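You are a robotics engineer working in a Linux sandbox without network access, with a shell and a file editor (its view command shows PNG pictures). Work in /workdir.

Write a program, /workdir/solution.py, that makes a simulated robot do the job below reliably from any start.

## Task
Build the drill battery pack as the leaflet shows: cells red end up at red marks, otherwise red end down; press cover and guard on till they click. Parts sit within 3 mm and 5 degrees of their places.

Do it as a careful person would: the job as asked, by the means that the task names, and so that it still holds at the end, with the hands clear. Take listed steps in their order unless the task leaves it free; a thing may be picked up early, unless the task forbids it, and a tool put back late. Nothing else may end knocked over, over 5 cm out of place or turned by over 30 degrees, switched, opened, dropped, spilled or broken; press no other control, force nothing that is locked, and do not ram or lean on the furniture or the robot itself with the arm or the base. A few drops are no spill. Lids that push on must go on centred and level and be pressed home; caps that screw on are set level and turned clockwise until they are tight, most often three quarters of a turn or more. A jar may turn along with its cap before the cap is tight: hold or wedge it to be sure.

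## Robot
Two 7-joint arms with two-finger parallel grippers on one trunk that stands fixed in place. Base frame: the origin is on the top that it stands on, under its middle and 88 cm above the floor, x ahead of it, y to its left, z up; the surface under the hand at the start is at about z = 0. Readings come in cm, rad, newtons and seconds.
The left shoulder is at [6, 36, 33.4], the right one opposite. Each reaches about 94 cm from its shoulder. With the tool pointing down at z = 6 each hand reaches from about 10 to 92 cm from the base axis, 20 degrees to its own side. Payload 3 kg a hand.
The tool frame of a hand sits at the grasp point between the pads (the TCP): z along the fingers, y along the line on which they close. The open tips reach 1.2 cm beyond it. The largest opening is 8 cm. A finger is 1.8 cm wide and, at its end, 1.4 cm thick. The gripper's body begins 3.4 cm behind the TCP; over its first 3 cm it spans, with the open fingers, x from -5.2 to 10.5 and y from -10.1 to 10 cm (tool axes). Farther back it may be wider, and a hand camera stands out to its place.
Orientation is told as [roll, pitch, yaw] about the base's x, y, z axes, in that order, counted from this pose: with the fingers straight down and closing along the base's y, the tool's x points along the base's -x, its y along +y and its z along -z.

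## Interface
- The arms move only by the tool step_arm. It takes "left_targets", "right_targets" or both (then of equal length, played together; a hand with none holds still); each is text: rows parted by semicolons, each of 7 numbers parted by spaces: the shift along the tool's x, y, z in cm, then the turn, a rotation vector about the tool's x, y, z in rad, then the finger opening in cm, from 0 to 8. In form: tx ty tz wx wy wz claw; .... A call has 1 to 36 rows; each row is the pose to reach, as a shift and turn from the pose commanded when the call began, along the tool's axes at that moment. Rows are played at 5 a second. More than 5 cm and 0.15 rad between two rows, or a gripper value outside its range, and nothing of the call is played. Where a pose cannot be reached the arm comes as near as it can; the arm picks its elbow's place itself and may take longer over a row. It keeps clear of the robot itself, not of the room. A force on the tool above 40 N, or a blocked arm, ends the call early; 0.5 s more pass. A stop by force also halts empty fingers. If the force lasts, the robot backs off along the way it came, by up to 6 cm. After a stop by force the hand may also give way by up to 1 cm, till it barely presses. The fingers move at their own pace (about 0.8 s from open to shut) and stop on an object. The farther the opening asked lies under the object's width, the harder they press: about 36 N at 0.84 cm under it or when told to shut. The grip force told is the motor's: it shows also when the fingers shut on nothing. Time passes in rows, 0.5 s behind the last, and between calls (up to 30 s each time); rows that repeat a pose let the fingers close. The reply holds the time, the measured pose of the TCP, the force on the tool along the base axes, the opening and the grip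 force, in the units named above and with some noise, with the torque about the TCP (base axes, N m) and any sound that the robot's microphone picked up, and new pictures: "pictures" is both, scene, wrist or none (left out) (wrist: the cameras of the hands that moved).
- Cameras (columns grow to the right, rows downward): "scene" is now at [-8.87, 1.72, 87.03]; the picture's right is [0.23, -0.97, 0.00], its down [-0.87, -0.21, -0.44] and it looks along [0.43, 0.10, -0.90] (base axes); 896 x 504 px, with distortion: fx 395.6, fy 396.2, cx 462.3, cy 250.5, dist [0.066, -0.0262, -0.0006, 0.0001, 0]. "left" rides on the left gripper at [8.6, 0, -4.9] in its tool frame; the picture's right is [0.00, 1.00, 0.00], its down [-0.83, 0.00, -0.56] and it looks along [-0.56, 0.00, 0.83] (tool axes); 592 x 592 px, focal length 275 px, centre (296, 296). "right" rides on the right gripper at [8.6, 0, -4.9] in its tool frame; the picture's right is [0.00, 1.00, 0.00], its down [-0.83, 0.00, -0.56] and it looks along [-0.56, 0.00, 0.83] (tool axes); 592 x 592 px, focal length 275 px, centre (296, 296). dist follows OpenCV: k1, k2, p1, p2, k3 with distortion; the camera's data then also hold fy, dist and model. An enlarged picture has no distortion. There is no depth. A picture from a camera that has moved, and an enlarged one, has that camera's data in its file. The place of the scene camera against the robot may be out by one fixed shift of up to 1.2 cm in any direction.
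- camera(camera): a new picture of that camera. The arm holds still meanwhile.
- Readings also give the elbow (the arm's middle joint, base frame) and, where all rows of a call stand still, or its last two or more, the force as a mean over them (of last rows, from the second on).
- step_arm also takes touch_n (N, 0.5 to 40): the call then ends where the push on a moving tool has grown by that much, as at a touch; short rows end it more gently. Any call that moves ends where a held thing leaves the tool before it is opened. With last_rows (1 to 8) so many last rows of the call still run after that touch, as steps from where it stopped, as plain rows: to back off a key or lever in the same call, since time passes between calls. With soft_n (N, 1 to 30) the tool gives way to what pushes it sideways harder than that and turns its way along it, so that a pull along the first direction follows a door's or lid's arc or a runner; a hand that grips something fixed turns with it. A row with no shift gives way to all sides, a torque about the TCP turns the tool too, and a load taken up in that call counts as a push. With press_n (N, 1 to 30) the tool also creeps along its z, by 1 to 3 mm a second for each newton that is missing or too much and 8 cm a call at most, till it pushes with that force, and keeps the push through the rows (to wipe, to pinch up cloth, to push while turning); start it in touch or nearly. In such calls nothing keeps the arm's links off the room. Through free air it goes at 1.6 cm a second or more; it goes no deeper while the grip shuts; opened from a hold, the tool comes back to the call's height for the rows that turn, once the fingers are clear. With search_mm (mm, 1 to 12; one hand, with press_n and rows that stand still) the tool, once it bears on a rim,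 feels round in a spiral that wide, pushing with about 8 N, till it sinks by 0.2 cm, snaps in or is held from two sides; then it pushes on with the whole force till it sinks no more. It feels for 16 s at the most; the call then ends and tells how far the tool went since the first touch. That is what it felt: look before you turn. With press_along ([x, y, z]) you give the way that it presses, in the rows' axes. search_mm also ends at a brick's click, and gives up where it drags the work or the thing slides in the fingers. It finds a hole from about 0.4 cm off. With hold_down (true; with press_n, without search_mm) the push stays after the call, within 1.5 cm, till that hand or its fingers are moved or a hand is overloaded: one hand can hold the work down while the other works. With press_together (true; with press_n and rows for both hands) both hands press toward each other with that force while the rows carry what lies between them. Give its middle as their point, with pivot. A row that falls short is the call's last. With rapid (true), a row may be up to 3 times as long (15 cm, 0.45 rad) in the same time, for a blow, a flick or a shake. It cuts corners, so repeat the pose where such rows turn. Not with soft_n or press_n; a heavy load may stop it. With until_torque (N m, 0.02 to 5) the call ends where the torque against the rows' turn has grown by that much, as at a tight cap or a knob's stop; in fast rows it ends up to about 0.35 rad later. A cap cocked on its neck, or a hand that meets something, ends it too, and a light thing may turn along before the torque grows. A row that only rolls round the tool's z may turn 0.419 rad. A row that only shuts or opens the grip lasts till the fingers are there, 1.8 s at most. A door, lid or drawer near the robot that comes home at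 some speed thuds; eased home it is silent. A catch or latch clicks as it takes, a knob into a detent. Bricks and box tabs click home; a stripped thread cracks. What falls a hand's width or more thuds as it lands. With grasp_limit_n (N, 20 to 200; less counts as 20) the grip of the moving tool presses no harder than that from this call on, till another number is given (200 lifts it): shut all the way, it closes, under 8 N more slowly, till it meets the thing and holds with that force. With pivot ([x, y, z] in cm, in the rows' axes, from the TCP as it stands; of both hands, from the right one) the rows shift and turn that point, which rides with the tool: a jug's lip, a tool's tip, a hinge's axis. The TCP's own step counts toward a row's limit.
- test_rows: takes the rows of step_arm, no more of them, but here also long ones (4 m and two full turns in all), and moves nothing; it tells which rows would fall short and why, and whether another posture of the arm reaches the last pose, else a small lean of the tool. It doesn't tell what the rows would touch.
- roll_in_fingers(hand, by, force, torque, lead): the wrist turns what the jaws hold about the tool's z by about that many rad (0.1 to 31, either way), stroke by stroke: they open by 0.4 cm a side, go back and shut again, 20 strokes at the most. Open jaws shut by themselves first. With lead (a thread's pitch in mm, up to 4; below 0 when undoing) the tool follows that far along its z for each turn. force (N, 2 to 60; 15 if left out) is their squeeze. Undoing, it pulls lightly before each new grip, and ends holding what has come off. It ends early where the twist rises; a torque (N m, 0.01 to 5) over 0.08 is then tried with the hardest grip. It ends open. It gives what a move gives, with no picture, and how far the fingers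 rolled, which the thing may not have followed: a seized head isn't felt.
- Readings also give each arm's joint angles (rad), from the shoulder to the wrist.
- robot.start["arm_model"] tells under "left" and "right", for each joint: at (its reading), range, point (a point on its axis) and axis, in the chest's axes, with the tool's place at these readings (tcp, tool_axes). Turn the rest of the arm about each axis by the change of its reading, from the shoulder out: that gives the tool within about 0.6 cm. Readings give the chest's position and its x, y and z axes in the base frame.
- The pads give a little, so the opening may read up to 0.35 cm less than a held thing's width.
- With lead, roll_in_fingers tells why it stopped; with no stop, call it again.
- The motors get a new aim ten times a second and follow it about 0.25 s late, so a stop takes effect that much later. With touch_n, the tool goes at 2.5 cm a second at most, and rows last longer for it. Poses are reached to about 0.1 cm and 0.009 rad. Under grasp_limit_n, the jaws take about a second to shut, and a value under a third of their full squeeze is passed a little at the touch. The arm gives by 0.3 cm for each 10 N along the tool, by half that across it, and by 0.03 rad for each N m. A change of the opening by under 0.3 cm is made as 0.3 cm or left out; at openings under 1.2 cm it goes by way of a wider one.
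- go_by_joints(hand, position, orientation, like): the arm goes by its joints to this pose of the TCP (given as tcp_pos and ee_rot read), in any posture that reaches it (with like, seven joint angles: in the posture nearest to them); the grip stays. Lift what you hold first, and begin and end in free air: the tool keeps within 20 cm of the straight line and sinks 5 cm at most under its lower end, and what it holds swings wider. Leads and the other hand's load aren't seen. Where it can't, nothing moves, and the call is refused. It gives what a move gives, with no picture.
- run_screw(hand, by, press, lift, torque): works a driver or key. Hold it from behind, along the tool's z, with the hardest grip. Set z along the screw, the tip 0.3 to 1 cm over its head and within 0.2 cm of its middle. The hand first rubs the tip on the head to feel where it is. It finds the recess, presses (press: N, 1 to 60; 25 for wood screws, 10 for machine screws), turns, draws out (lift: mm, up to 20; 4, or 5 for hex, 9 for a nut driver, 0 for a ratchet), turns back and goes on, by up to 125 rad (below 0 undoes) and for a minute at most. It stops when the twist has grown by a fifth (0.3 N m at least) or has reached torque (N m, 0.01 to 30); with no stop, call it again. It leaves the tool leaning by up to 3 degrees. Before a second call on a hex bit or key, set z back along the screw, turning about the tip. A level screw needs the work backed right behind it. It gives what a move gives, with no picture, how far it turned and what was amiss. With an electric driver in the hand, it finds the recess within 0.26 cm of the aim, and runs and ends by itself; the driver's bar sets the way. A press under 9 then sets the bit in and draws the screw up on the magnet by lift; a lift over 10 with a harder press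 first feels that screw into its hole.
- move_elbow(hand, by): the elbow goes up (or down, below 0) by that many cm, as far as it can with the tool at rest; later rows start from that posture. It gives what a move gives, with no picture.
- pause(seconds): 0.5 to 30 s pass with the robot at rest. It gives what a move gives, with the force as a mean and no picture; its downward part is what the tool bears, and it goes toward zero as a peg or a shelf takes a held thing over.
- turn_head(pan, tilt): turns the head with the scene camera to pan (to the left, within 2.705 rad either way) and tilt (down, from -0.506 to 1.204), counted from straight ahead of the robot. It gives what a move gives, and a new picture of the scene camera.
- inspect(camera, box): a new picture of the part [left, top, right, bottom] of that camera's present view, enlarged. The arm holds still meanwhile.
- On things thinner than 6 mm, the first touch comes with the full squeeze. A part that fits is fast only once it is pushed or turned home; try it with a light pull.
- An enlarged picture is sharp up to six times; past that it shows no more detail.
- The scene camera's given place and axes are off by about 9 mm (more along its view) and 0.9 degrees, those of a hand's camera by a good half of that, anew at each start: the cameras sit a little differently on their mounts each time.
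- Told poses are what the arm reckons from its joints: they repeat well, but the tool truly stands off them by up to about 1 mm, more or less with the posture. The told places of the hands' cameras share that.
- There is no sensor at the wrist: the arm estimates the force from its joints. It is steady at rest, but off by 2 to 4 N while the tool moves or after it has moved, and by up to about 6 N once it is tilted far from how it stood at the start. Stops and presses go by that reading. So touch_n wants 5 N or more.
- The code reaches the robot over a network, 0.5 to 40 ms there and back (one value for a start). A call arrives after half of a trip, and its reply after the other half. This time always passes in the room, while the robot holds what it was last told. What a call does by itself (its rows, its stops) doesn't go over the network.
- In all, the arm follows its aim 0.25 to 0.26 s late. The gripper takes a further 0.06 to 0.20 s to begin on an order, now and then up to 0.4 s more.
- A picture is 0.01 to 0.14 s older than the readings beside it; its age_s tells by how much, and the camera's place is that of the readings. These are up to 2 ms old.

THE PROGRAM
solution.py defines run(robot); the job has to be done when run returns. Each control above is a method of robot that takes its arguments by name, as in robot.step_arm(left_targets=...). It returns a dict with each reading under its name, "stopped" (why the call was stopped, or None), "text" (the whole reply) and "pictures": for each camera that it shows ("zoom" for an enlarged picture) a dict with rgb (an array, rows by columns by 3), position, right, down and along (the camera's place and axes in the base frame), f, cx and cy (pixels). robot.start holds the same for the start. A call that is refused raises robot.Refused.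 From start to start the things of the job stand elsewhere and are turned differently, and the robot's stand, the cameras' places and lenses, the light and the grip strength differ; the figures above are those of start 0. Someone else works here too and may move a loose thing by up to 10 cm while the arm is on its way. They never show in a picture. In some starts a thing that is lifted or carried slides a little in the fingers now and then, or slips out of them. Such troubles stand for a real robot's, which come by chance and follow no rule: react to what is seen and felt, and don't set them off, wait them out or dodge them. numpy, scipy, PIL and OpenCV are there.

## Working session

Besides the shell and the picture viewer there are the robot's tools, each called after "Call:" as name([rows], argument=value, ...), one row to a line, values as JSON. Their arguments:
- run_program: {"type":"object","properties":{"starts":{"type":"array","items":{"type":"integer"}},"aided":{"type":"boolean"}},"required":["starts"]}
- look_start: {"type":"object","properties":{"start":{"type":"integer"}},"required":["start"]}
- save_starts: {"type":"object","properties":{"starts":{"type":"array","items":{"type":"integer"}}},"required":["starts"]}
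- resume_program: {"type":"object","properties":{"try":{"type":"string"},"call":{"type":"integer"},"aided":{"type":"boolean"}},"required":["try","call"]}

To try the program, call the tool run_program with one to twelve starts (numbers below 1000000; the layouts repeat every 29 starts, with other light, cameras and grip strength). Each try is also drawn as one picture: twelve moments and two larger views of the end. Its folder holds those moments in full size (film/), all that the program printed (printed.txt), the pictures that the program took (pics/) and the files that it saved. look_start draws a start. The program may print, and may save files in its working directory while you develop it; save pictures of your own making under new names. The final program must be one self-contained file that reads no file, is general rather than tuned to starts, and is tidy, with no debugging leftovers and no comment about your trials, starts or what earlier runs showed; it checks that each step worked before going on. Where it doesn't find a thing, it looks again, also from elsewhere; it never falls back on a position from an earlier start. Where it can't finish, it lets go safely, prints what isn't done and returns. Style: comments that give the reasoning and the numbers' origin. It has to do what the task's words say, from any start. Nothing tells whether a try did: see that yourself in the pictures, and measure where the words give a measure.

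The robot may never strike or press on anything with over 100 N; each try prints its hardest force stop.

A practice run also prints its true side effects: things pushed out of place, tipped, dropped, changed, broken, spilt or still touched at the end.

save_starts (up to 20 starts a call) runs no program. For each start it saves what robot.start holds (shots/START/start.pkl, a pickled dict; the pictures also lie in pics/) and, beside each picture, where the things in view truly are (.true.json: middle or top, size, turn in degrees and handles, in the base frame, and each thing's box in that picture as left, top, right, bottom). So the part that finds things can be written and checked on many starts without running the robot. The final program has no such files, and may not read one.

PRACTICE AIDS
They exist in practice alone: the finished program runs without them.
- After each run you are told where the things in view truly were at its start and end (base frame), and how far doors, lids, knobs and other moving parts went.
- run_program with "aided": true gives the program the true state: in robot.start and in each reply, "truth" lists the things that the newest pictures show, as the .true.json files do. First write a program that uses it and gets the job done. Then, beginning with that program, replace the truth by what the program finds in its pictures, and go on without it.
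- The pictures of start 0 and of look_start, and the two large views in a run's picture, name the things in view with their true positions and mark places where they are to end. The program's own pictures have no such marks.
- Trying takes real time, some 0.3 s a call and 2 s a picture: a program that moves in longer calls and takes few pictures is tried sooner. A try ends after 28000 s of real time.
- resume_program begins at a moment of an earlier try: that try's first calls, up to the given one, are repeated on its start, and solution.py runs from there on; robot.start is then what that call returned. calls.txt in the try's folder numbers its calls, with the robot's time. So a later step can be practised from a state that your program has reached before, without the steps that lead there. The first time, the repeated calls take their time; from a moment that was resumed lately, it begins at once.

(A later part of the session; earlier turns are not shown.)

```bash
cd /workdir && cat src/a_base.py src/b_view.py
```

```text
"""Build the drill battery pack: back row, front row, link plate, cover, guard.

Lengths are in cm and angles in rad; a pose is a 4 x 4 matrix in the base frame.
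All measuring is done with the hand cameras, which are first calibrated on the case.
"""
from itertools import product

import cv2
import numpy as np
from scipy import ndimage
from scipy.optimize import least_squares
from scipy.spatial.transform import Rotation

PI = np.pi

# Sizes of the parts, measured by fitting outlines to calibrated pictures. "Half" sizes run from
# the middle. A part's frame lies in the middle of its underside, with x along its length and
# pointing to the end with the tower. The case's frame lies in its top face, the cell's in its
# middle with z pointing to the red end.
BOARD_TOP = 0.9                     # the job board's thickness; the bench is z = 0
CASE_TOP, CASE_HALF = 3.3, (8.2, 3.8)
PITCH, ROW, POCKET_HALF = 2.64, 2.07, 1.17
MARK_HALF = (1.14, 0.863)           # a red and a white mark together
PIN_X, PIN_TOP = 7.1, 3.3
CELL_R, CELL_HALF, BAND = 1.1, 2.15, 1.4
PLATE_HALF, PLATE_THICK, HOLE_R = (7.7, 3.4), 0.3, 0.35
TOWER_X, TOWER_HALF, TOWER_TOP = 2.6, (1.3, 1.1), 4.5
COVER_HALF, COVER_TOP = (8.55, 4.15), 5.0
CHIMNEY_HALF, CHIMNEY_BORE, CHIMNEY_TOP = (1.7, 1.5), (1.4, 1.2), 7.2
GUARD_HALF, GUARD_TOP = (1.7, 1.5), 1.5

# Each part as upright prisms: middle (x), half size, corner radius, bottom, top, colour.
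SHAPES = {
    'cell': [(0, (CELL_R, CELL_R), CELL_R, -CELL_HALF, CELL_HALF, 'cell')],
    'plate': [(0, PLATE_HALF, 0.43, 0, PLATE_THICK, 'blue'), (TOWER_X, TOWER_HALF, 0.05, PLATE_THICK, TOWER_TOP, 'dark')],
    'cover': [(0, COVER_HALF, 0.52, 0, COVER_TOP, 'red'), (TOWER_X, CHIMNEY_HALF, 0.05, COVER_TOP, CHIMNEY_TOP, 'red')],
    'guard': [(0, GUARD_HALF, 0.1, 0, GUARD_TOP, 'yellow')],
    'case': [(0, (8.5, 4.1), 0.4, -2.4, 0, 'dark')] + [(x, (0.3, 0.3), 0.3, 0, PIN_TOP, 'dark') for x in (-PIN_X, PIN_X)],
}
# The wooden fittings in the case's frame: x range, y range and top above the bench.
BOARD = ((-34.5, 34.5), (-7.1, 15.2), BOARD_TOP)
TRAY = ((-33.8, -9.0), (2.6, 12.8), 1.6)
JIG = ((-9.9, 9.9), (-5.4, 5.4), 2.1)

# The hand, from the robot's data sheet.
TIP = 1.2                           # the fingertips reach this far beyond the TCP
DOWN = np.diag([-1.0, 1.0, -1.0])   # the tool's axes at roll, pitch, yaw = 0
CAMERA_PLACE = np.array([8.6, 0.0, -4.9])
CAMERA_AXES = Rotation.from_matrix([[0, -0.8267, -0.5627], [1, 0, 0], [0, -0.5627, 0.8267]]).as_matrix()


class Trouble(Exception):
    """A step did not work out; the text says which."""


# ---------------------------------------------------------------- geometry

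def pose(place=(0, 0, 0), axes=np.eye(3)):
    result = np.eye(4)
    result[:3, :3], result[:3, 3] = axes, place
    return result


def shift(x=0.0, y=0.0, z=0.0):
    return pose((x, y, z))


def turn(x=0.0, y=0.0, z=0.0):
    return pose(axes=Rotation.from_rotvec([x, y, z]).as_matrix())


def step(six):
    """The pose made of a shift and a rotation vector."""
    return pose(six[:3], cv2.Rodrigues(np.array(six[3:6], float))[0])


def between(start, end):
    """The shift and rotation vector from one pose to another, along the first one's axes."""
    change = inverse(start) @ end
    return np.r_[change[:3, 3], Rotation.from_matrix(change[:3, :3]).as_rotvec()]


def inverse(frame):
    return pose(-frame[:3, :3].T @ frame[:3, 3], frame[:3, :3].T)


def apply(frame, points):
    return np.asarray(points, float) @ frame[:3, :3].T + frame[:3, 3]


def unit(vector):
    return vector / np.maximum(np.linalg.norm(vector, axis=-1, keepdims=True), 1e-9)


def length(vector):
    return float(np.linalg.norm(vector))


def heading(frame):
    return float(np.arctan2(frame[1, 0], frame[0, 0]))


def tool_pose(place, yaw=0.0, pitch=0.0):
    return shift(*place) @ turn(z=yaw) @ turn(y=pitch) @ pose(axes=DOWN)


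def at_height(frame, z):
    return shift(z=z - frame[2, 3]) @ frame


def block(xs, ys, zs, gap=0.6):
    """Points that fill the box with these ranges, no farther apart than gap."""
    axes = [np.linspace(low, high, int(np.ceil(abs(high - low) / gap)) + 1) for low, high in (xs, ys, zs)]
    return np.stack(np.meshgrid(*axes, indexing='ij'), -1).reshape(-1, 3)


# ---------------------------------------------------------------- pictures

def ramp(value, low, high):
    return np.clip((value - low) / (high - low), 0, 1)


def tint(rgb, name):
    """How much white-balanced pixels show a colour, from 0 to 1. Ratios keep shadows out of it."""
    r, g, b = rgb[..., 0] + 6, rgb[..., 1] + 6, rgb[..., 2] + 6     # the 6 damps noise in the dark
    if name == 'green':
        return ramp(g / np.maximum(r, b), 1.08, 1.28)
    if name == 'red':
        return ramp((r - g) / r - 2 * np.maximum(g - b, 0) / r, 0.1, 0.26)
    if name == 'blue':
        return ramp(b / np.maximum(r, 0.9 * g), 1.12, 1.35)
    if name == 'yellow':
        return ramp(g / b, 1.65, 2.05) * ramp(g / r, 0.66, 0.74) * ramp(r / g, 0.92, 1.0)
    if name == 'grey':
        return ramp(np.ptp(rgb, axis=-1) / g, 0.3, 0.2)
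    if name == 'cell':
        return np.maximum(tint(rgb, 'green'), tint(rgb, 'red'))
    if name == 'dark':
        return ramp(np.maximum(np.maximum(r, g), b), 100, 70)
    raise ValueError(name)


def finger_blocks(opening):
    """Corners of the pads and of the slanting links behind them, in the tool frame."""
    pad = [(x, y, z) for x in (-0.9, 0.9) for y in (-0.1, 1.4) for z in (-0.9, TIP)]
    link = [(x, y, z) for x in (-1.0, 1.0) for y, z in ((0.8, -0.9), (1.5, 0.0), (1.2, -3.6), (3.0, -2.4), (3.0, -3.6))]
    return [(np.array(part) + (0, opening / 2, 0)) * (1, side, 1) for part in (pad, link) for side in (1, -1)]


class View:
    """A hand camera's picture, with the pose of the tool that it was taken from."""

    def __init__(self, picture, tool, opening, camera):
        self.raw = picture['rgb']
        self.focal = float(picture['f'])
        self.centre = np.array([picture['cx'], picture['cy']]) - 0.5    # arrays count from a pixel's middle
        self.tool, self.opening, self.camera = tool, opening, camera
        self.cache = {}

    @property
    def frame(self):
        return self.tool @ self.camera.mount

    def pixels(self, local):
        return local[..., :2] / np.maximum(local[..., 2:], 0.3) * self.focal + self.centre

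    def project(self, points):
        return self.pixels(apply(inverse(self.frame), points))

    def colours(self, pixels):
        if 'rgb' not in self.cache:
            self.cache['rgb'] = self.raw.astype(np.float32)
        return sample(self.cache['rgb'], pixels) * self.camera.balance

    def layer(self, name):
        if name not in self.cache:
            layer = tint(self.raw * self.camera.balance, name)
            if name == 'cell':                          # its grey contacts lie within its colours
                layer = np.maximum(layer, ndimage.binary_fill_holes(cv2.dilate(layer, np.ones((3, 3))) > 0.2)
                                   & (cv2.erode(layer, np.ones((3, 3))) < 0.2) & (self.layer('grey') > 0.5))
            self.cache[name] = np.float32(layer)
        return self.cache[name]

    def region(self, points):
        """1 within the picture of the points' convex hull."""
        mask = np.zeros(self.raw.shape[:2], np.uint8)
        local = apply(inverse(self.frame), points)
        if (local[:, 2] > 0.5).any():
            cv2.fillConvexPoly(mask, cv2.convexHull(np.int32(self.pixels(local[local[:, 2] > 0.5]).round())), 1)
        return mask

    def to_grid(self, image, corner, grain, shape, z):
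        """The image as it falls on a level grid at height z, with rows along x and columns along y."""
        lens = np.array([[self.focal, 0, self.centre[0]], [0, self.focal, self.centre[1]], [0, 0, 1]])
        spot = np.array([[0, grain, corner[0]], [grain, 0, corner[1]], [0, 0, z], [0, 0, 1]])
        return cv2.warpPerspective(image, lens @ inverse(self.frame)[:3] @ spot, shape[::-1], flags=cv2.WARP_INVERSE_MAP
                                   + (cv2.INTER_NEAREST if image.dtype == np.uint8 else cv2.INTER_LINEAR))

    def open_part(self):
        """1 where the picture is not covered by the hand's own fingers or body."""
        if 'open' not in self.cache:
            body = block((-2.2, 2.2), (-10, 10), (-3.6, -3.4), 20)
            mask = np.float32(sum(self.region(apply(self.tool, part)) for part in finger_blocks(self.opening) + [body]) == 0)
            self.cache['open'] = cv2.erode(mask, np.ones((5, 5)), borderValue=0)
        return self.cache['open']

    def shows(self, pixels):
        return sample(self.open_part(), pixels) > 0.99


def sample(image, pixels):
    """The image's values at pixel places of any shape; zero outside it."""
    flat = pixels.reshape(-1, 2).astype(np.float32)
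    width = 4096                                        # OpenCV's maps must stay under 32767 a side
    padded = np.zeros((-(-max(len(flat), 1) // width) * width, 2), np.float32)
    padded[:len(flat)] = flat
    values = cv2.remap(image, padded.reshape(-1, width, 2), None, cv2.INTER_LINEAR)
    return values.reshape((-1,) + image.shape[2:])[:len(flat)].reshape(pixels.shape[:-1] + image.shape[2:])


class Camera:
    """What is learnt about one hand camera: its pose on the tool and its white balance."""

    def __init__(self):
        self.mount = pose(CAMERA_PLACE, CAMERA_AXES)
        self.balance = np.ones(3, np.float32)
        self.calibrated = False


# ---------------------------------------------------------------- outlines and their fit
# An outline is a list of (points, tangents, colour). Seen from the camera, the named colour lies
# to the left of the tangent. 'dark' and 'light' ask for a step in brightness instead.

def rounded_box(middle, half, radius, z, colour, gap=0.4):
    """The rim of a level rounded rectangle, counter-clockwise from above."""
    points, tangents = [], []
    for quarter in range(4):
        a, b = half if quarter % 2 == 0 else half[::-1]
        along = np.linspace(-1, 1, int(2 * (b - radius) / gap) + 3)[1:-1] * (b - radius)
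        arc = np.linspace(0, PI / 2, int(1.6 * radius / gap + 0.5) + 2)[1:-1]
        side = np.r_[np.c_[np.full(len(along), a), along],
                     np.c_[a - radius + radius * np.cos(arc), b - radius + radius * np.sin(arc)]]
        direction = np.r_[np.tile([0, 1], (len(along), 1)), np.c_[-np.sin(arc), np.cos(arc)]]
        spin = turn(z=quarter * PI / 2)[:2, :2].T
        points.append(side @ spin + middle)
        tangents.append(direction @ spin)
    points, tangents = np.concatenate(points), np.concatenate(tangents)
    return np.c_[points, np.full(len(points), z)], np.c_[tangents, np.zeros(len(points))], colour


CASE_OUTLINE = ([rounded_box((k * PITCH, 0), MARK_HALF, 0, 0, 'light') for k in range(-2, 3)]
                + [rounded_box((k * PITCH, y), (POCKET_HALF,) * 2, 0.73, 0, 'dark')
                   for k in range(-2, 3) for y in (-ROW, ROW)]
                + [rounded_box((0, 0), CASE_HALF, 0.4, 0, 'any')])


def corner_points(prism):
    """Points on the rounded corners of a prism's plan."""
    x, half, radius = prism[:3]
    angles = np.arange(0.025, 2 * PI, 0.05)
    ring = np.c_[np.cos(angles), np.sin(angles)]
    return np.sign(ring) * np.subtract(half, radius) + radius * ring + (x, 0)


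def hull_points(prism, frame):
    plan = corner_points(prism)[::4]
    return apply(frame, np.r_[np.c_[plan, np.full(len(plan), prism[3])], np.c_[plan, np.full(len(plan), prism[4])]])


def silhouette(prism, eye):
    """The edges of a prism between the faces that the eye sees and those that it does not."""
    x, half, radius, low, high, colour = prism
    points, tangents, _ = rounded_box((x, 0), half, radius, 0, colour, 0.25 if half[0] < 2 else 0.5)
    facing = np.cross(eye - points, tangents)[:, 2] > 0
    pieces = [(points[facing != seen] + (0, 0, z), tangents[facing != seen] * (way if seen else -way), colour)
              for z, seen, way in ((high, eye[2] > high, 1), (low, eye[2] < low, -1))]
    if facing.any() and high - low > 1:
        plan, heights = corner_points(prism), np.arange(low + 0.25, high - 0.2, 0.25)
        bearing = np.angle(((plan - eye[:2]) @ (1, 1j)) / (x - eye[:2] @ (1, 1j)))
        for spot, way in ((plan[bearing.argmin()], 1), (plan[bearing.argmax()], -1)):
            pieces.append((np.c_[np.tile(spot, (len(heights), 1)), heights], np.tile((0, 0, way), (len(heights), 1)), colour))
    return pieces


def outline_of(kind, eye):
    """A part's outline for an eye at this place in the part's frame."""
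    if kind == 'case':
        return CASE_OUTLINE
    pieces = [piece for prism in SHAPES[kind] for piece in silhouette(prism, eye)]
    if kind == 'cell':                                  # the red band's lower edge
        points, tangents, _ = rounded_box((0, 0), (CELL_R,) * 2, CELL_R, BAND, 'red', 0.25)
        near = np.cross(unit(eye - points), tangents)[:, 2] > 0.15
        pieces.append((points[near], tangents[near], 'red'))
    if kind == 'cover':
        pieces.append(rounded_box((TOWER_X, 0), CHIMNEY_BORE, 0, CHIMNEY_TOP, 'dark', 0.25))
    return pieces


def find_edges(view, to_camera, outline, reach):
    """Looks for each outline point's edge within reach (cm) across it.

    Returns the points in view, the edges' normals in the picture, the edges' places along those
    normals, and which of them were found.
    """
    points = np.concatenate([piece[0] for piece in outline])
    tangents = np.concatenate([piece[1] for piece in outline])
    names = np.concatenate([[piece[2]] * len(piece[0]) for piece in outline])
    local = apply(to_camera, points)
    spots = view.pixels(local)
    along = unit(view.pixels(apply(to_camera, points + 0.01 * tangents)) - spots)
    normals = along[:, ::-1] * (-1, 1)                  # these point away from the named colour
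    keep = (local[:, 2] > 1) & view.shows(spots + 3 * normals) & view.shows(spots - 3 * normals)
    points, names, spots, along, normals = points[keep], names[keep], spots[keep], along[keep], normals[keep]
    if not keep.any():
        return points, normals, np.zeros(0), np.zeros(0, bool)
    width = np.clip(reach * view.focal / np.median(local[keep, 2]), 2, 40)
    offsets = np.arange(-int(width) - 3, int(width) + 3.1, 0.5)
    across = spots[:, None] + normals[:, None] * offsets[:, None]
    profile = sum(view.colours(across + k * along[:, None]) for k in (-1.5, 0, 1.5)) / 3
    # Steps are taken over 2 px; the colours on both sides are read 2.5 px from the edge.
    strength = np.linalg.norm(profile[:, 7:-3] - profile[:, 3:-7], axis=2)
    inner, outer, offsets = profile[:, :-10], profile[:, 10:], offsets[5:-5]
    fits = np.ones_like(strength)
    for name in set(names):
        rows = names == name
        if name in ('dark', 'light'):
            brighter = inner[rows].max(2) > outer[rows].max(2)
            fits[rows] = brighter == (name == 'light')
        elif name != 'any':
            fits[rows] = tint(inner[rows], name) * (1 - 0.8 * tint(outer[rows], name))
    peak = (strength[:, 1:-1] >= strength[:, :-2]) & (strength[:, 1:-1] > strength[:, 2:]) & (strength[:, 1:-1] > 5)
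    peak &= view.shows(across[:, 6:-6]) & (fits[:, 1:-1] > 0.12)
    merit = peak * np.sqrt(strength[:, 1:-1]) * fits[:, 1:-1] / (1 + (offsets[1:-1] / width) ** 2)
    best, each = merit.argmax(1) + 1, np.arange(len(points))
    before, top, after = (strength[each, best + k] for k in (-1, 0, 1))
    fine = 0.25 * (before - after) / np.minimum(before - 2 * top + after, -1e-6)    # the parabola's crest
    return points, normals, (spots * normals).sum(1) + offsets[best] + fine, merit.max(1) > 0


def fit_part(views, kind, guess, spread, reaches=(0.5, 0.25, 0.12), axes=np.eye(3)):
    """Moves a part from the guessed pose until its outline lies on the pictures' edges.

    spread tells how far it is expected from there: three shifts and three turns, along axes.
    Returns the pose and the share of the outline in view that has an edge within 0.06 cm or 1 px.
    """
    spread, x, hinge = np.asarray(spread, float), np.zeros(6), pose(guess[:3, 3], axes)
    part = inverse(hinge) @ guess
    for reach in reaches:
        edges, scale, total = [], [], 0
        for view in views:
            to_hinge = inverse(view.frame) @ hinge
            to_camera = to_hinge @ step(x) @ part
            points, normals, places, found = find_edges(view, to_camera, outline_of(kind, inverse(to_camera)[:3, 3]), reach)
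            edges.append((view, to_hinge, apply(part, points[found]), normals[found], places[found]))
            scale.append(view.focal / apply(to_camera, points[found])[:, 2])
            total += len(points)
        scale = np.concatenate(scale)
        if len(scale) < 12:
            return guess, 0.0

        def misses(x):
            move = step(x)
            return np.concatenate([(view.pixels(apply(to_hinge @ move, points)) * normals).sum(1) - places
                                   for view, to_hinge, points, normals, places in edges])

        slope = np.array([misses(x + 1e-4 * row) - misses(x) for row in np.eye(6)]).T / 1e-4
        for tolerance in (reach / 2, reach / 4, reach / 6, reach / 6):
            # Cauchy weights. Neighbouring points err together, so each counts as 1 px of noise.
            miss = misses(x)
            weight = 1 / (1 + (miss / np.maximum(tolerance * scale, 0.5)) ** 2)
            x = x - np.linalg.solve(slope.T * weight @ slope + np.diag(spread ** -2),
                                    slope.T * weight @ miss + x / spread ** 2)
    return hinge @ step(x) @ part, float((abs(misses(x)) < np.maximum(0.06 * scale, 1)).sum() / total)


def calibrate(camera, sightings):
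    """Sets the camera's mount so that the sightings (view, case's pose in the camera's frame) agree.

    Returns the level case's pose and the largest disagreement that is left, in cm.
    """
    nominal = pose(CAMERA_PLACE, CAMERA_AXES)
    first = sightings[0][0].tool @ nominal @ sightings[0][1]
    guess = shift(*first[:2, 3], CASE_TOP) @ turn(z=heading(first))
    spots = block((-6, 6), (-3, 3), (0, 0), 6)

    def misses(x):
        case, mount = guess @ step([*x[:3], 0, 0, x[3]]), nominal @ step(x[4:])
        return np.array([np.cross(unit(apply(seen, spots)), apply(inverse(view.tool @ mount) @ case, spots))
                         for view, seen in sightings])

    # The data sheet's mount errors are 5 mm and half a degree; the case's height is known well.
    spread = np.array([2, 2, 0.05, 0.2] + [0.6] * 3 + [0.01] * 3)
    x = least_squares(lambda x: np.r_[misses(x).ravel() / 0.03, x / spread], np.zeros(10), x_scale=spread).x
    camera.mount = nominal @ step(x[4:])
    for view, _ in sightings:
        view.cache.pop('open', None)
    return guess @ step([*x[:3], 0, 0, x[3]]), np.linalg.norm(misses(x), axis=2).max()


def find_case(view, around, span):
    """Matches the bright strip of marks on its dark block against the picture, laid flat."""
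    grain = 0.15
    ticks = np.arange(-span, span, grain)
    x, y = np.meshgrid(around[0] + ticks, around[1] + ticks, indexing='ij')
    spots = view.project(np.dstack([x, y, np.full_like(x, CASE_TOP)]))
    flat = np.where(view.shows(spots), np.sqrt(view.colours(spots).max(2)), 12).astype(np.float32)
    u, v = np.meshgrid(*[np.arange(-60, 61) * grain] * 2, indexing='ij')
    best = (0.0, None)
    for yaw in np.radians(np.arange(-135, -44, 3)):     # its label faces the robot, give or take
        a, b = u * np.cos(yaw) + v * np.sin(yaw), v * np.cos(yaw) - u * np.sin(yaw)
        face = (abs(a) < CASE_HALF[0] - 0.3) & (abs(b) < CASE_HALF[1] - 0.3)
        marks = (abs(a) < 2.5 * PITCH) & (abs(b) < MARK_HALF[1]) & (abs((a / PITCH + 0.5) % 1 - 0.5) < MARK_HALF[0] / PITCH)
        pattern = np.where(face, marks - marks[face].mean(), 0).astype(np.float32)
        mean, power = (cv2.filter2D(image, -1, np.float32(face / face.sum())) for image in (flat, flat ** 2))
        match = cv2.filter2D(flat, -1, pattern / length(pattern)) / np.sqrt(face.sum() * (power - mean ** 2 + 1))
        spot = np.unravel_index(match.argmax(), match.shape)
        if match[spot] > best[0]:
            best = (match[spot], shift(x[spot], y[spot], CASE_TOP) @ turn(z=yaw))
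    return best[1] if best[0] > 0.6 else None


def mark_colours(views, case):
    """The colour of each pocket's mark, by (column, row); read beside its printed sign."""
    colours = {}
    for column, row in product(range(-2, 3), (-1, 1)):
        spots = apply(case, [(column * PITCH + x, row * 0.43, 0) for x in (-0.8, -0.65, 0.65, 0.8)])
        seen = [view.colours(view.project(spots))[view.shows(view.project(spots))] for view in views]
        colours[column, row] = np.median(np.concatenate(seen), axis=0)
    return colours
```

```bash
cd /workdir && cat src/d_arm.py src/dev_common.py src/dev_survey.py sv.py t_cal.py truth.py mont.py
```

```text
# ---------------------------------------------------------------- the arms

def hand_points(opening):
    """Points on the hand's shape in the tool frame: fingers, body, camera, wrist."""
    fingers = np.r_[block((-0.9, 0.9), (0, 1.4), (-0.9, TIP)), block((-1, 1), (1.0, 2.1), (-2, -0.9)),
                    block((-1, 1), (1.4, 2.9), (-3.4, -2))] + (0, opening / 2, 0)
    return np.r_[fingers, fingers * (1, -1, 1), HAND_BODY]


HAND_BODY = np.r_[block((-2.2, 2.2), (-10.1, 10.1), (-3.5, -3.5), 0.8), block((-2.4, 2.4), (-10.1, 10.1), (-9, -5), 2),
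                  block((7.0, 10.5), (-1.7, 1.7), (-6.5, -3.4), 0.9), block((3, 7), (-0.8, 0.8), (-7, -7), 1),
                  [(r * np.cos(a), r * np.sin(a), z) for a in np.arange(0, 2 * PI, PI / 10)
                   for r, z in ((4.5, -10), (8.5, -12.5), (8.5, -16), (7, -21), (7, -27))]]


def spins(axis, angles):
    return Rotation.from_rotvec(np.outer(np.nan_to_num(angles), axis))


def angle_about(axis, start, end):
    """The angle about an axis from one direction to another."""
    return np.arctan2(np.cross(start, end) @ axis, (start * end).sum(-1) - (start @ axis) * (end @ axis))


def two_turns(outer, inner, start, end, flip):
    """The angles about two square axes that bring start to end; flip picks one of two answers."""
    a, b = end @ outer, start @ inner
    c = flip * np.sqrt((end ** 2).sum(-1) - a ** 2 - b ** 2)
    halfway = a[..., None] * outer + np.asarray(b)[..., None] * inner + c[..., None] * np.cross(outer, inner)
    return angle_about(outer, halfway, end), angle_about(inner, start, halfway)


class Arm:
    """One arm: its kinematics, its moves and its camera."""

    def __init__(self, robot, side):
        self.robot, self.side, self.camera = robot, side, Camera()
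        model = robot.start['arm_model'][side]
        chest = pose(robot.start['chest position'], np.array(robot.start['chest axes']).T)
        self.rest, (self.low, self.high) = np.array(model['at']), np.array(model['range']).T
        self.pivots, self.axes = apply(chest, model['point']), unit(np.array(model['axis']) @ chest[:3, :3].T)
        self.rest_tool = chest @ pose(model['tcp'], Rotation.from_matrix(np.array(model['tool_axes']).T).as_matrix())
        self.note(robot.start)
        self.aim, self.grip = self.tool, self.opening

    def note(self, reply):
        side = self.side
        self.tool = pose(reply[side + '_tcp_pos'], Rotation.from_euler('xyz', reply[side + '_ee_rot']).as_matrix() @ DOWN)
        self.joints, self.opening = np.array(reply[side + '_joint angles']), reply[side + '_opening']
        self.force, self.reply = np.array(reply[side + '_contact_force']), reply

    # -- kinematics

    def forward(self, joints):
        """Tool poses, joint pivots and joint axes for a batch of postures."""
        count = len(joints)
        spin, move = np.tile(np.eye(3), (count, 1, 1)), np.zeros((count, 3))
        pivots, axes = np.zeros((count, 7, 3)), np.zeros((count, 7, 3))
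        for k, (pivot, axis) in enumerate(zip(self.pivots, self.axes)):
            pivots[:, k], axes[:, k] = spin @ pivot + move, spin @ axis
            spin = spin @ Rotation.from_rotvec(np.outer(joints[:, k] - self.rest[k], axis)).as_matrix()
            move = pivots[:, k] - spin @ pivot
        tools = np.tile(np.eye(4), (count, 1, 1))
        tools[:, :3, :3], tools[:, :3, 3] = spin @ self.rest_tool[:3, :3], spin @ self.rest_tool[:3, 3] + move
        return tools, pivots, axes

    def postures(self, goal):
        """All postures that reach a pose, in closed form, for every 0.04 rad of the last joint.

        Axes 1 to 3 meet in the shoulder and axes 5 and 6 in the wrist. So the distance between
        the two gives joint 4, the shoulder's bearing from the hand gives 5 and 6, and the turn
        that is left gives 1 to 3.
        """
        axes, (shoulder, elbow, wrist, flange) = self.axes, self.pivots[[0, 3, 4, 6]]
        change = goal @ inverse(self.rest_tool)
        q7 = np.tile(np.arange(self.low[6], self.high[6], 0.04) - self.rest[6], 4)
        flips = np.repeat([[1, 1], [1, -1], [-1, 1], [-1, -1]], len(q7) // 4, axis=0).T
        seen = spins(axes[6], q7).apply(apply(inverse(change), shoulder) - flange) + flange - wrist
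        upper, lower = shoulder - elbow, wrist - elbow
        with np.errstate(invalid='ignore'):             # NaN marks what is out of reach
            bend = np.arccos((upper @ upper + lower @ lower - (seen ** 2).sum(1)) / (2 * length(upper) * length(lower)))
            now = angle_about(axes[3], upper, lower) % (2 * PI)
            q4 = 2 * PI - bend - now
            q5, q6 = two_turns(axes[4], axes[5], seen, spins(axes[3], -q4).apply(upper) - lower, flips[0])
            left = Rotation.from_matrix(change[:3, :3]) * (
                spins(axes[3], q4) * spins(axes[4], q5) * spins(axes[5], q6) * spins(axes[6], q7)).inv()
            q1, q2 = two_turns(axes[0], axes[1], axes[2], left.apply(axes[2]), flips[1])
            q3 = angle_about(axes[2], axes[1], ((spins(axes[0], q1) * spins(axes[1], q2)).inv() * left).apply(axes[1]))
            joints = (np.c_[q1, q2, q3, q4, q5, q6, q7] + self.rest - self.low) % (2 * PI) + self.low
            return joints[((joints > self.low + 0.04) & (joints < self.high - 0.04)).all(1)]

    def strain(self, joints):
        """How far postures are from easy ones.

        Easy means elbow up (joints 3 and 5 near zero) and 0.3 rad of room to every stop, for
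        closer to a stop the arm starts to swing its elbow on its own.
        """
        crowded = np.maximum(0.3 - np.minimum(self.high - joints, joints - self.low), 0)
        return (1.2 * joints[..., 2]) ** 2 + (0.4 * joints[..., 4]) ** 2 + ((8 * crowded) ** 2).sum(-1)

    # -- moves

    def rows(self, goals, pace, hold=0):
        """Rows along straight lines through the goals, pace cm a row at most."""
        poses, last = [], self.aim
        for goal in goals:
            way = between(last, goal)
            count = max(1, int(np.ceil(max(length(way[:3]) / pace, length(way[3:]) / 0.13))))
            poses += [last @ step(way * (k + 1) / count) for k in range(count)]
            last = goal
        return poses + [last] * hold

    def text(self, poses):
        return {self.side + '_targets': ';'.join(' '.join('%.4f' % v for v in (*between(self.aim, row), self.grip))
                                                 for row in poses)}

    def can_glide(self, *goals):
        return 'fall short' not in self.robot.test_rows(**self.text(goals))['text']

    def glide(self, *goals, pace=3.0, hold=0, **options):
        """Straight moves. Returns whether the tool got there without a stop."""
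        poses = self.rows(goals, pace, hold)
        for first in range(0, len(poses), 36):
            part = poses[first:first + 36]
            self.note(self.robot.step_arm(**self.text(part), **options))
            arrived = not self.reply['stopped'] and 'out of reach' not in self.reply['text']
            # Rows count from the commanded pose, which is only known while the tool follows it.
            lag = between(part[-1], self.tool)
            self.aim = part[-1] if arrived and length(lag[:3]) < 0.2 and length(lag[3:]) < 0.015 else self.tool
            if not arrived:
                return False
        return True

        self.grip = opening
        self.glide(self.aim, hold=1)

    def swing(self, goal, joints):
        """A move by joints; returns whether the robot took it."""
        try:
            self.note(self.robot.go_by_joints(
                hand=self.side, position=goal[:3, 3].tolist(), like=joints.tolist(),
                orientation=Rotation.from_matrix(goal[:3, :3] @ DOWN).as_euler('xyz').tolist()))
        except self.robot.Refused:
            return False
        arrived = length(between(goal, self.tool)[:3]) < 0.3 and not self.reply['stopped']
        self.aim = goal if arrived else self.tool
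        return arrived

    def look(self, points=None):
        """A picture: the whole view, or enlarged to just hold these points."""
        if points is None:
            picture = self.robot.camera(camera=self.side)['pictures'][self.side]
        else:
            whole = self.robot.start['pictures'][self.side]
            size = whole['rgb'].shape[0]
            spots = View(whole, self.tool, self.opening, self.camera).project(points)
            half = int(np.clip(np.ptp(spots, axis=0).max() / 2 + 5, size / 8, size / 2))
            x, y = np.clip((spots.min(0) + spots.max(0)) / 2, half, size - half).astype(int).tolist()
            picture = self.robot.inspect(camera=self.side, box=[x - half, y - half, x + half, y + half])['pictures']['zoom']
        # The camera's told axes have more digits than the tool's, so they give the tool's turn.
        axes = Rotation.from_matrix(np.array([picture['right'], picture['down'], picture['along']]).T).as_matrix()
        return View(picture, pose(self.tool[:3, 3], axes @ CAMERA_AXES.T), self.opening, self.camera)


import pickle,time
np.set_printoptions(precision=3,suppress=True,linewidth=200)
def go(a,T,quiet=False):
    Q=a.postures(T)
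    if not len(Q): print('no ik',T[:3,3]); return False
    c=a.strain(Q)+.05*((Q-a.joints)**2).sum(1); q=Q[c.argmin()]
    ok=a.swing(T,q)
    if not quiet or not ok: print(a.side,'go',T[:3,3],'cost %.1f'%a.strain(q),q,ok,'dq %.2f'%abs(q-a.joints).max(),a.reply['time'])
    return ok
def park(a):
    s=a.pivots[0]; go(a,tool_pose((s[0]+27,s[1]+np.sign(s[1])*2,52)),True)
def aimcam(target,dist,yaw,pitch,off):
    T=tool_pose((0,0,0),yaw,pitch); c=T@pose(CAMERA_PLACE,CAMERA_AXES)
    return shift(*(target-apply(c,(off[0],off[1],dist))))@T
def say(a,what):
    r=a.reply
    print(what,a.side,'tcp',a.tool[:3,3],'lag',between(a.aim,a.tool),'F',a.force,'open',a.opening,r[a.side+'_grasp_force'],'stop',r['stopped'],'q',a.joints,'| ',[l for l in r['text'].split('\n') if not l.startswith(('left_','right_','time','chest','head','truth'))][:3])
def save(name,v):
    pickle.dump((dict(rgb=v.raw,f=v.focal,cx=v.centre[0]+.5,cy=v.centre[1]+.5),v.tool,v.opening,v.camera.mount),open(name+'.pkl','wb'))
    cv2.imwrite('my_'+name+'.png',v.raw[...,::-1])
def run(robot):
    L,R=Arm(robot,'left'),Arm(robot,'right')
    first={}
    for a in (L,R):
        p=robot.start['pictures'][a.side]
        axes = Rotation.from_matrix(np.array([p['right'], p['down'], p['along']]).T).as_matrix()
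        first[a.side]=View(p,pose(a.tool[:3,3],axes@CAMERA_AXES.T),8,a.camera)
    go(L,tool_pose((32,50,48)))
    go(R,tool_pose((36,2,30),0,.3))
    v=R.look(); case=find_case(v,(30,2),32); print(case[:3,3],heading(case))
    out={}
    for a,s in((R,1),(L,-1)):
        cx,cy=case[:2,3]; views=[]
        if a is L:
            go(R,tool_pose((38,-25,32),PI/2))
            go(L,tool_pose((cx+9,cy+28,36),0,.4)); views.append(L.look())
            go(L,tool_pose((cx+10,cy+6,28),0,.4)); v=L.look(); case=find_case(v,case[:2,3],12)
        cal=[v]
        case,sh=calibrate(a.camera,cal,case,(.5,.3,.15))
        close=[aimcam(case[:3,3],19,y,p,o) for y,p,o in[(0,.6,(7,-2)),(PI/2,0,(4,-3)),(PI,.0,(0,-3))]] if a is R else [tool_pose((cx+9,cy-5,17),0,.5),tool_pose((cx+6,cy-6,20),-PI/2),tool_pose((cx+7,cy-3,20),-PI)]
        for T in close:
            if go(a,T): cal.append(a.look(apply(case,block((-9,9),(-5,5),(0,0),20))))
            case,sh=calibrate(a.camera,cal,case,(.6,.3,.15,.1)); print('  ',round(sh,2),case[:3,3],'%.4f'%heading(case),between(pose(CAMERA_PLACE,CAMERA_AXES),a.camera.mount))
        cx,cy=case[:2,3]
        plan=[(13,13,30,PI,.1),(11.5,-5,30,PI,0),(10,-24,30,PI,0)] if a is R else [(13,24,34,-PI,.1),(10,34,38,-PI*.7,.2)]
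        for x,y,z,yaw,pitch in plan:
            if go(a,tool_pose((cx+x,cy+y,z),yaw,pitch)): views.append(a.look())
        pack=lambda vs:[(dict(rgb=v.raw,f=v.focal,cx=v.centre[0]+.5,cy=v.centre[1]+.5),v.tool,v.opening) for v in vs]
        out[a.side]=dict(case=case,mount=a.camera.mount,cal=pack(cal),views=pack(views),first=pack([first[a.side]]))
    pickle.dump(out,open('survey.pkl','wb'))
    open('short.txt','w').write('')
import pickle,glob,sys,time,os
exec(''.join(open(f).read() for f in sorted(glob.glob('/workdir/src/[a-e]_*.py'))))
from mont import mont
np.set_printoptions(precision=3,suppress=True,linewidth=200)
NOM=pose(CAMERA_PLACE,CAMERA_AXES)
def surveys():
    out={}
    for f in sorted(glob.glob('/workdir/runs/*/survey.pkl')):
        if int(f.split('/')[-2][:3])>=13: out[int(f.split('start')[-1].split('/')[0])]=f
    return out
def load(k):
    d=pickle.load(open(surveys()[k],'rb')); out={}
    for side,e in d.items():
        cam=Camera(); cam.mount=e['mount']
        out[side]=dict(cam=cam,case=e['case'],**{n:[View(*v,cam) for v in e[n]] for n in ('cal','views','first')})
    return out
def draw(v,kind,frame,k=2,col=(0,255,255),im=None):
    if im is None: im=cv2.resize(v.raw,None,fx=k,fy=k,interpolation=cv2.INTER_CUBIC)
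    for p,_,_ in outline_of(kind,apply(inverse(frame),v.frame[:3,3])):
        for u in (v.project(apply(frame,p))+.5)*k:
            if abs(u).max()<1e4: cv2.circle(im,(int(u[0]),int(u[1])),1,col,-1)
    return im

def saved(run,name,mount=None):
    pic,tool,op,m=pickle.load(open(f'/workdir/runs/{run}/{name}.pkl','rb'))
    cam=Camera(); cam.mount=m if mount is None else mount
    return View(pic,tool,op,cam)
from sv import *
def recal(S,verbose=False):
  for side in S:
    e=S[side]; cam=e['cam']; cam.mount=NOM.copy(); si=[]; shs=[]
    for v in e['cal']:
        c=find_case(v,e['case'][:2,3],10)
        if c is None: print('  none'); continue
        p,sh=fit_part([v],'case',c,[1,1,1,.1,.1,.1],(.5,.25,.12,.08)); shs.append(sh)
        si.append((v,inverse(v.frame)@p))
    for name,sub in (('all',si),):
        case,err=calibrate(cam,sub)
        if verbose: print(side,name,case[:3,3],'%.4f err %.3f'%(heading(case),err),between(NOM,cam.mount),np.round(shs,2))
    e['case']=case
    col=np.array(list(mark_colours(e['cal'][1:],case).values())); white=np.median(col[col[:,1]>.6*col[:,0]],axis=0)
    cam.balance=np.float32(white.mean()/white); e['white']=white
    for v in e['cal']+e['views']+e['first']: v.cache.clear()
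    if verbose: print('   white',white,'red',np.median(col[col[:,1]<.6*col[:,0]],axis=0))
def ready(k):
    f=f'/workdir/tmp/cal{k}.pkl'
    S=load(k)
    if os.path.exists(f):
        for side,(m,b,c) in pickle.load(open(f,'rb')).items(): S[side]['cam'].mount,S[side]['cam'].balance,S[side]['case']=m,b,c
    else:
        recal(S); pickle.dump({s:(e['cam'].mount,e['cam'].balance,e['case']) for s,e in S.items()},open(f,'wb'))
    wide=[v for e in S.values() for v in e['first']+e['cal'][:1]+e['views']]
    return S,wide
if __name__=='__main__':
  for k in surveys(): print(k); recal(load(k),True)
import json,glob,numpy as np
def things(k):
    out={}
    for f in glob.glob(f'/workdir/shots/{k%29}/pics/*.true.json'):
        for t in json.load(open(f))['things']:
            if 'centre' in t: out[(t['name'],tuple(t['centre']))]=t
    return list(out.values())
import sys
from PIL import Image
def mont(files,out,cols=3,size=None):
    ims=[Image.open(f).convert('RGB') if isinstance(f,str) else Image.fromarray(f) for f in files]
    if size: ims=[i.resize((size,int(size*i.size[1]/i.size[0])),Image.LANCZOS) for i in ims]
    w=max(i.size[0] for i in ims);h=max(i.size[1] for i in ims)
    W=Image.new('RGB',(w*min(cols,len(ims)),h*((len(ims)+cols-1)//cols)))
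    for i,m in enumerate(ims): W.paste(m,((i%cols)*w,(i//cols)*h))
    W.save(out)
if __name__=='__main__': mont(sys.argv[3:],'/workdir/tmp/a.png',int(sys.argv[1]),int(sys.argv[2]) or None)
```

```bash
cd /workdir && cat src/dev_x1.py src/dev_x2.py; ls runs; ls runs/013_start8 runs/013_start8/pics; cat shots/0/pics/000_scene.true.json | head -c 3000
```

```text
def run(robot):
    L,R=Arm(robot,'left'),Arm(robot,'right')
    park(L)
    go(R,tool_pose((36,2,30),0,.3))
    v=R.look(); case=find_case(v,(30,2),32); views=[v]
    case,sh=calibrate(R.camera,views,case,(.5,.3,.15))
    for yaw,pitch,dist,off in[(0,.6,19,(7,-2)),(PI/2,0,19,(4,-3)),(PI,.0,19,(0,-3))]:
        go(R,aimcam(case[:3,3],dist,yaw,pitch,off),True); views.append(R.look(apply(case,block((-9,9),(-5,5),(0,0),20))))
        case,sh=calibrate(R.camera,views,case,(.6,.3,.15,.1))
    print('case',sh,case[:3,3],heading(case),between(pose(CAMERA_PLACE,CAMERA_AXES),R.camera.mount))
    pickle.dump((case,R.camera.mount),open('case.pkl','wb'))
    def insert(col,row,depth,name):
        P=apply(case,(col*PITCH,row*ROW,0))
        T=tool_pose((P[0],P[1],3.3+4.3-depth+2.5),heading(case)+PI)
        go(R,at_height(T,17)); R.glide(T,hold=1); say(R,'above'); save(name,R.look())
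        R.glide(at_height(T,3.3+4.3-depth+.3),hold=1); say(R,'near'); save(name+'b',R.look(block((-2.5,2.5),(-2.5,2.5),(-2,5),20)@R.tool[:3,:3].T+R.tool[:3,3]))
        R.glide(at_height(T,3.5),pace=.4,touch_n=8); say(R,'down')
        R.glide(R.aim,hold=2); say(R,'rest')
        R.set_grip(2.9); say(R,'open')
        R.glide(at_height(R.aim,17)); 
    # 1: direct
    R.grip=3.6; T=tool_pose((32.3,24,5.2-.5),0)
    go(R,at_height(T,17)); R.glide(at_height(T,9),hold=1); save('hover1',R.look())
    R.glide(T,touch_n=8,hold=1); say(R,'at cell'); R.set_grip(0); say(R,'grip'); save('grip1',R.look())
    R.glide(at_height(T,17)); say(R,'lifted')
    insert(-2,1,.5,'in1')
    park(R)
    # 2: flip
    L.grip=3.6; T=tool_pose((42.6,37.9,5.2-.5),0)
    go(L,at_height(T,22)); L.glide(at_height(T,9),hold=1)
    L.glide(T,touch_n=8,hold=1); say(L,'at cell'); L.set_grip(0); say(L,'grip')
    L.glide(at_height(T,22)); say(L,'lifted')
    H=np.array([34,3,26.])
    G=pose(H,np.array([[0,0,1],[-1,0,0],[0,-1,0]]).T)   # x up, z toward -y
    K=pose(H+(0,-3.3,0),np.array([[0,0,1],[1,0,0],[0,1,0]]).T)
    go(L,G); R.grip=3.6; go(R,K@shift(z=-8)); R.glide(K@shift(z=-4),hold=1); say(R,'pre'); save('ho_r',R.look()); save('ho_l',L.look())
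    R.glide(K,pace=.5,touch_n=8,hold=1); say(R,'there'); save('ho_r2',R.look())
    R.set_grip(0); say(R,'grip'); L.set_grip(3.6); say(L,'let go'); L.glide(L.aim@shift(z=-8)); say(L,'back')
    park(L)
    insert(0,1,.5,'in2')
    # probe of the hand's thickness at the inflator
    R.grip=0
    T=tool_pose((41.5,3.5,6.3),0); go(R,at_height(T,22))
    save('after',R.look())
from scipy.spatial import cKDTree
def best(a,T):
    Q=a.postures(T)
    return a.strain(Q).min() if len(Q) else 1e3
def handover(G,K,centre,d,name):
    """centre,d in giver tool frame"""
    y=np.array([0,1.,0]); rel=pose(centre+d*(CELL_HALF-.5),np.array([np.cross(y,-d),y,-d]).T)
    tree=cKDTree(hand_points(3.0))
    gaps=[tree.query(apply(rel@turn(z=s),hand_points(3.6)))[0].min() for s in np.arange(4)*PI/2]
    body=[cKDTree(HAND_BODY).query(apply(rel@turn(z=s),HAND_BODY))[0].min() for s in np.arange(4)*PI/2]
    print('gaps',np.array(gaps),np.array(body))
    rels=[rel@turn(z=s*PI/2) for s in (0,2) if body[s]>2.5]
    sg=1 if K.side=='right' else -1
    c=[]
    for p,h,s in product((-.7,0,.7),(-.5,0,.5),np.arange(4)*PI/2):
        W=shift(40,2,28)@turn(z=h)@turn(x=-sg*PI/2+p)@turn(z=s)    # frame of taker (z toward giver)
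        g=W@inverse(rel); cg=best(G,g)
        if cg>8: continue
        for r in rels: c.append((cg+best(K,g@r)+best(K,g@r@shift(z=-6)),p,h,s,g,g@r))
    c.sort(key=lambda e:e[0]); print([np.round(e[:4],2) for e in c[:4]])
    g,k=c[0][4:]
    go(G,g); K.grip=3.6; go(K,k@shift(z=-7)); K.glide(k@shift(z=-3),hold=1); say(K,'pre'); save(name+'_k',K.look()); save(name+'_g',G.look())
    K.glide(k,pace=.5,touch_n=8,hold=1); say(K,'there')
    K.set_grip(0); say(K,'grip'); G.set_grip(3.6); say(G,'let go'); K.glide(K.aim@shift(z=-6)); say(K,'back')
def run(robot):
    L,R=Arm(robot,'left'),Arm(robot,'right')
    case=shift(27.828,12.975,3.3)@turn(z=-1.5696)
    R.camera.mount=R.camera.mount@step([-0.493,-1.099,-0.191,-0.008,0.004,0.003])
    R.grip=0
    T=tool_pose((42,3.5,6.3),0); go(R,at_height(T,22)); R.glide(T,pace=1,touch_n=8); say(R,'down')
    R.glide(shift(5)@T,pace=.3,touch_n=5); say(R,'probe'); R.glide(T,at_height(T,22))
    def insert(col,row,depth,name):
        P=apply(case,(col*PITCH,row*ROW,0))
        T=tool_pose((P[0],P[1],3.3+4.3-depth+2.5),heading(case)+PI)
        go(R,at_height(T,17),True); R.glide(at_height(T,3.3+4.3-depth+.3),hold=1); save(name,R.look())
        R.glide(at_height(T,3.5),pace=.4,touch_n=8); say(R,'down')
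        R.set_grip(2.9); R.glide(at_height(R.aim,17))
    # tilted pick of a far cell by the right arm
    R.grip=3.6; T=tool_pose((28.9,45.4,4.7),-PI/2,.5)
    go(R,at_height(T,20)); R.glide(at_height(T,9),hold=1); save('hover1',R.look())
    R.glide(T,touch_n=8,hold=1); say(R,'at cell'); R.set_grip(0); say(R,'grip'); save('grip1',R.look())
    R.glide(at_height(T,20)); say(R,'lifted'); save('lift1',R.look())
    d=T[:3,:3].T@(0,0,-1.); print('d',d)
    handover(R,L,d*1.65,d,'h1'); park(R)
    d=np.array([0,0,1.]); handover(L,R,d*1.65,d,'h2'); park(L)
    insert(2,-1,.5,'in1'); park(R)
    # lying cell under the dial
    L.grip=3.6; T=tool_pose((44.3,14.9,1.45),0,-.17)
    go(L,at_height(T,22)); L.glide(at_height(T@shift(z=-6),7.5),hold=1); save('hover2',L.look())
    L.glide(T,touch_n=8,pace=.6,hold=1); say(L,'at cell'); L.set_grip(0); say(L,'grip'); save('grip2',L.look())
    L.glide(shift(-1,0,.7)@T,shift(-3.5,0,1.5)@T,shift(-3.5,0,20)@T); say(L,'lifted'); save('lift2',L.look())
    d=T[:3,:3].T@(1,0,0); handover(L,R,apply(inverse(T),(46,14.9,1.1)),d,'h3'); park(L)
    insert(-2,-1,.5,'in2')
    def mount(name,part,grip,final,width,start):
        T=part@grip; R.grip=width+1.6
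        go(R,at_height(T,22 if name!='guard' else 12)); R.glide(shift(z=5)@T,hold=1); save(name+'_hover',R.look())
        R.glide(T,touch_n=8,hold=1); R.set_grip(0); say(R,name+' grip'); R.glide(at_height(T,20 if name!='guard' else 12))
        T=final@grip; go(R,at_height(T,22)); R.glide(shift(z=start)@T,hold=1); save(name+'_over',R.look())
        R.glide(shift(z=-1.5)@T,pace=.3,touch_n=8); say(R,name+' touch'); print('  bottom',(R.tool@inverse(grip))[:3,3]); save(name+'_touch',R.look())
        if name!='plate':
            for f in (15,25,35):
                R.glide(R.aim,hold=8,press_n=f); say(R,name+' press'); print('  bottom',(R.tool@inverse(grip))[:3,3],[l for l in R.reply['text'].split('\n') if 'click' in l or 'sound' in l],list(R.reply)); R.aim=R.tool
                if 'click' in R.reply['text']: break
        R.set_grip(width+1.2); R.glide(at_height(R.aim,17),hold=1); save(name+'_after',R.look())
    base=at_height(case,0)
    mount('plate',shift(22.2,-9.1,.9)@turn(z=np.radians(-164)),tool_pose((TOWER_X,0,3.6),PI),shift(z=5.6)@base,2.2,1.6)
    mount('cover',shift(37.4,-9.2,.9)@turn(z=-PI/2),tool_pose((TOWER_X,0,6.5),PI),shift(z=2.2)@base,3.0,8.3)
    mount('guard',shift(23.9,41.4,.9)@turn(z=np.radians(108)),tool_pose((0,0,1.45),PI/2),shift(z=8.8)@base@shift(TOWER_X),3.4,1.8)
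002_start1
004_start2
005_start2
006_start2
007_start0
008_start28
009_start28
010_start2
011_start2
012_start2
013_start26
013_start8
runs/013_start8:
calls.txt
film
film.png
pics
printed.txt
short.txt
solution.py
survey.pkl

runs/013_start8/pics:
000_left.json
000_left.png
000_right.json
000_right.png
000_scene.json
000_scene.png
003_right.json
003_right.png
006_zoom.json
006_zoom.png
008_zoom.json
008_zoom.png
011_zoom.json
011_zoom.png
013_right.json
013_right.png
015_right.json
015_right.png
018_right.json
018_right.png
021_left.json
021_left.png
024_left.json
024_left.png
026_zoom.json
026_zoom.png
028_zoom.json
028_zoom.png
031_zoom.json
031_zoom.png
033_left.json
033_left.png
035_left.json
035_left.png
{"time_s": 0.0, "things": [{"name": "pack cell", "centre": [31.5, 50.6, 1.1], "size": [2.2, 2.2, 4.3], "yaw": 177.0, "tilt": 90, "foot_top_z": [-0.4, 2.7], "box": [296, 222, 318, 234]}, {"name": "pack cell", "centre": [32.3, 39.6, 3.1], "size": [2.2, 2.2, 4.3], "yaw": 90.0, "tilt": 180, "foot_top_z": [0.9, 5.2], "box": [341, 222, 355, 238]}, {"name": "pack cell", "centre": [32.3, 34.4, 3.1], "size": [2.2, 2.2, 4.3], "yaw": -90.0, "tilt": 0, "foot_top_z": [0.9, 5.2], "box": [363, 226, 376, 242]}, {"name": "pack cell", "centre": [32.3, 29.2, 3.1], "size": [2.2, 2.2, 4.3], "yaw": -90.0, "tilt": 0, "foot_top_z": [0.9, 5.2], "box": [384, 230, 396, 246]}, {"name": "pack cell", "centre": [32.3, 24.0, 3.1], "size": [2.2, 2.2, 4.3], "yaw": 90.0, "tilt": 180, "foot_top_z": [0.9, 5.2], "box": [405, 235, 417, 251]}, {"name": "pack cell", "centre": [38.5, 44.8, 3.1], "size": [2.2, 2.2, 4.3], "yaw": -90.0, "tilt": 0, "foot_top_z": [0.9, 5.2], "box": [331, 197, 344, 213]}, {"name": "pack cell", "centre": [47.0, 39.3, 1.1], "size": [2.2, 2.2, 4.3], "yaw": 91.0, "tilt": 90, "foot_top_z":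 [-0.5, 2.7], "box": [365, 178, 378, 197]}, {"name": "pack cell", "centre": [38.5, 34.4, 3.1], "size": [2.2, 2.2, 4.3], "yaw": 90.0, "tilt": 180, "foot_top_z": [0.9, 5.2], "box": [371, 205, 384, 222]}, {"name": "pack cell", "centre": [38.5, 29.2, 3.1], "size": [2.2, 2.2, 4.3], "yaw": 90.0, "tilt": 180, "foot_top_z": [0.9, 5.2], "box": [392, 209, 403, 226]}, {"name": "pack cell", "centre": [42.7, 17.4, 3.1], "size": [2.2, 2.2, 4.3], "yaw": 23.0, "tilt": 0, "foot_top_z": [0.9, 5.2], "box": [443, 204, 453, 221]}, {"name": "link plate", "centre": [18.1, -5.4, 3.0], "size": [15.4, 6.8, 4.5], "yaw": -19.0, "tilt": 5, "foot_top_z": [0.0, 5.9], "box": [492, 293, 552, 369]}, {"name": "pack cover", "centre": [39.8, -9.2, 4.5], "size": [17.1, 8.3, 7.2], "yaw": -94.0, "tilt": 0, "foot_top_z": [0.9, 8.1], "box": [514, 214, 596, 271]}, {"name": "contact guard", "centre": [41.7, 4.6, 1.7], "size": [3.4, 3.0, 1.5], "yaw": 141.0, "tilt": 0, "foot_top_z": [0.9, 2.4], "box": [489, 220, 506, 238]}, {"name": "tire inflator air chuck", "centre": [54.0, 2.0, 14.3], "size": [2.5, 2.5, 3.6], "yaw": -90.0, "tilt": 0, "foot_top_z": [12.5, 16.1], "box": [516, 149, 529, 167]}, {"name": "tire inflator plug", "centre": [69.7, 15.0, 20.0], "size": [2.8, 3.2, 3.4], "yaw": -90.0, "tilt": 90, "foot_top_z": [18.4, 21.6], "box": [475, 71, 487, 94]}, {"name": "tire inflator", "centre": [53.8, 10.0, 8.2], "size": [22.0, 11.3, 16.3], "yaw": -90.0, "tilt": 0, "foot_top_z": [0.0, 16.3], "handles": [[54.0, 13.0, 15.5]], "box": [440, 137, 535, 210]}]}
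```

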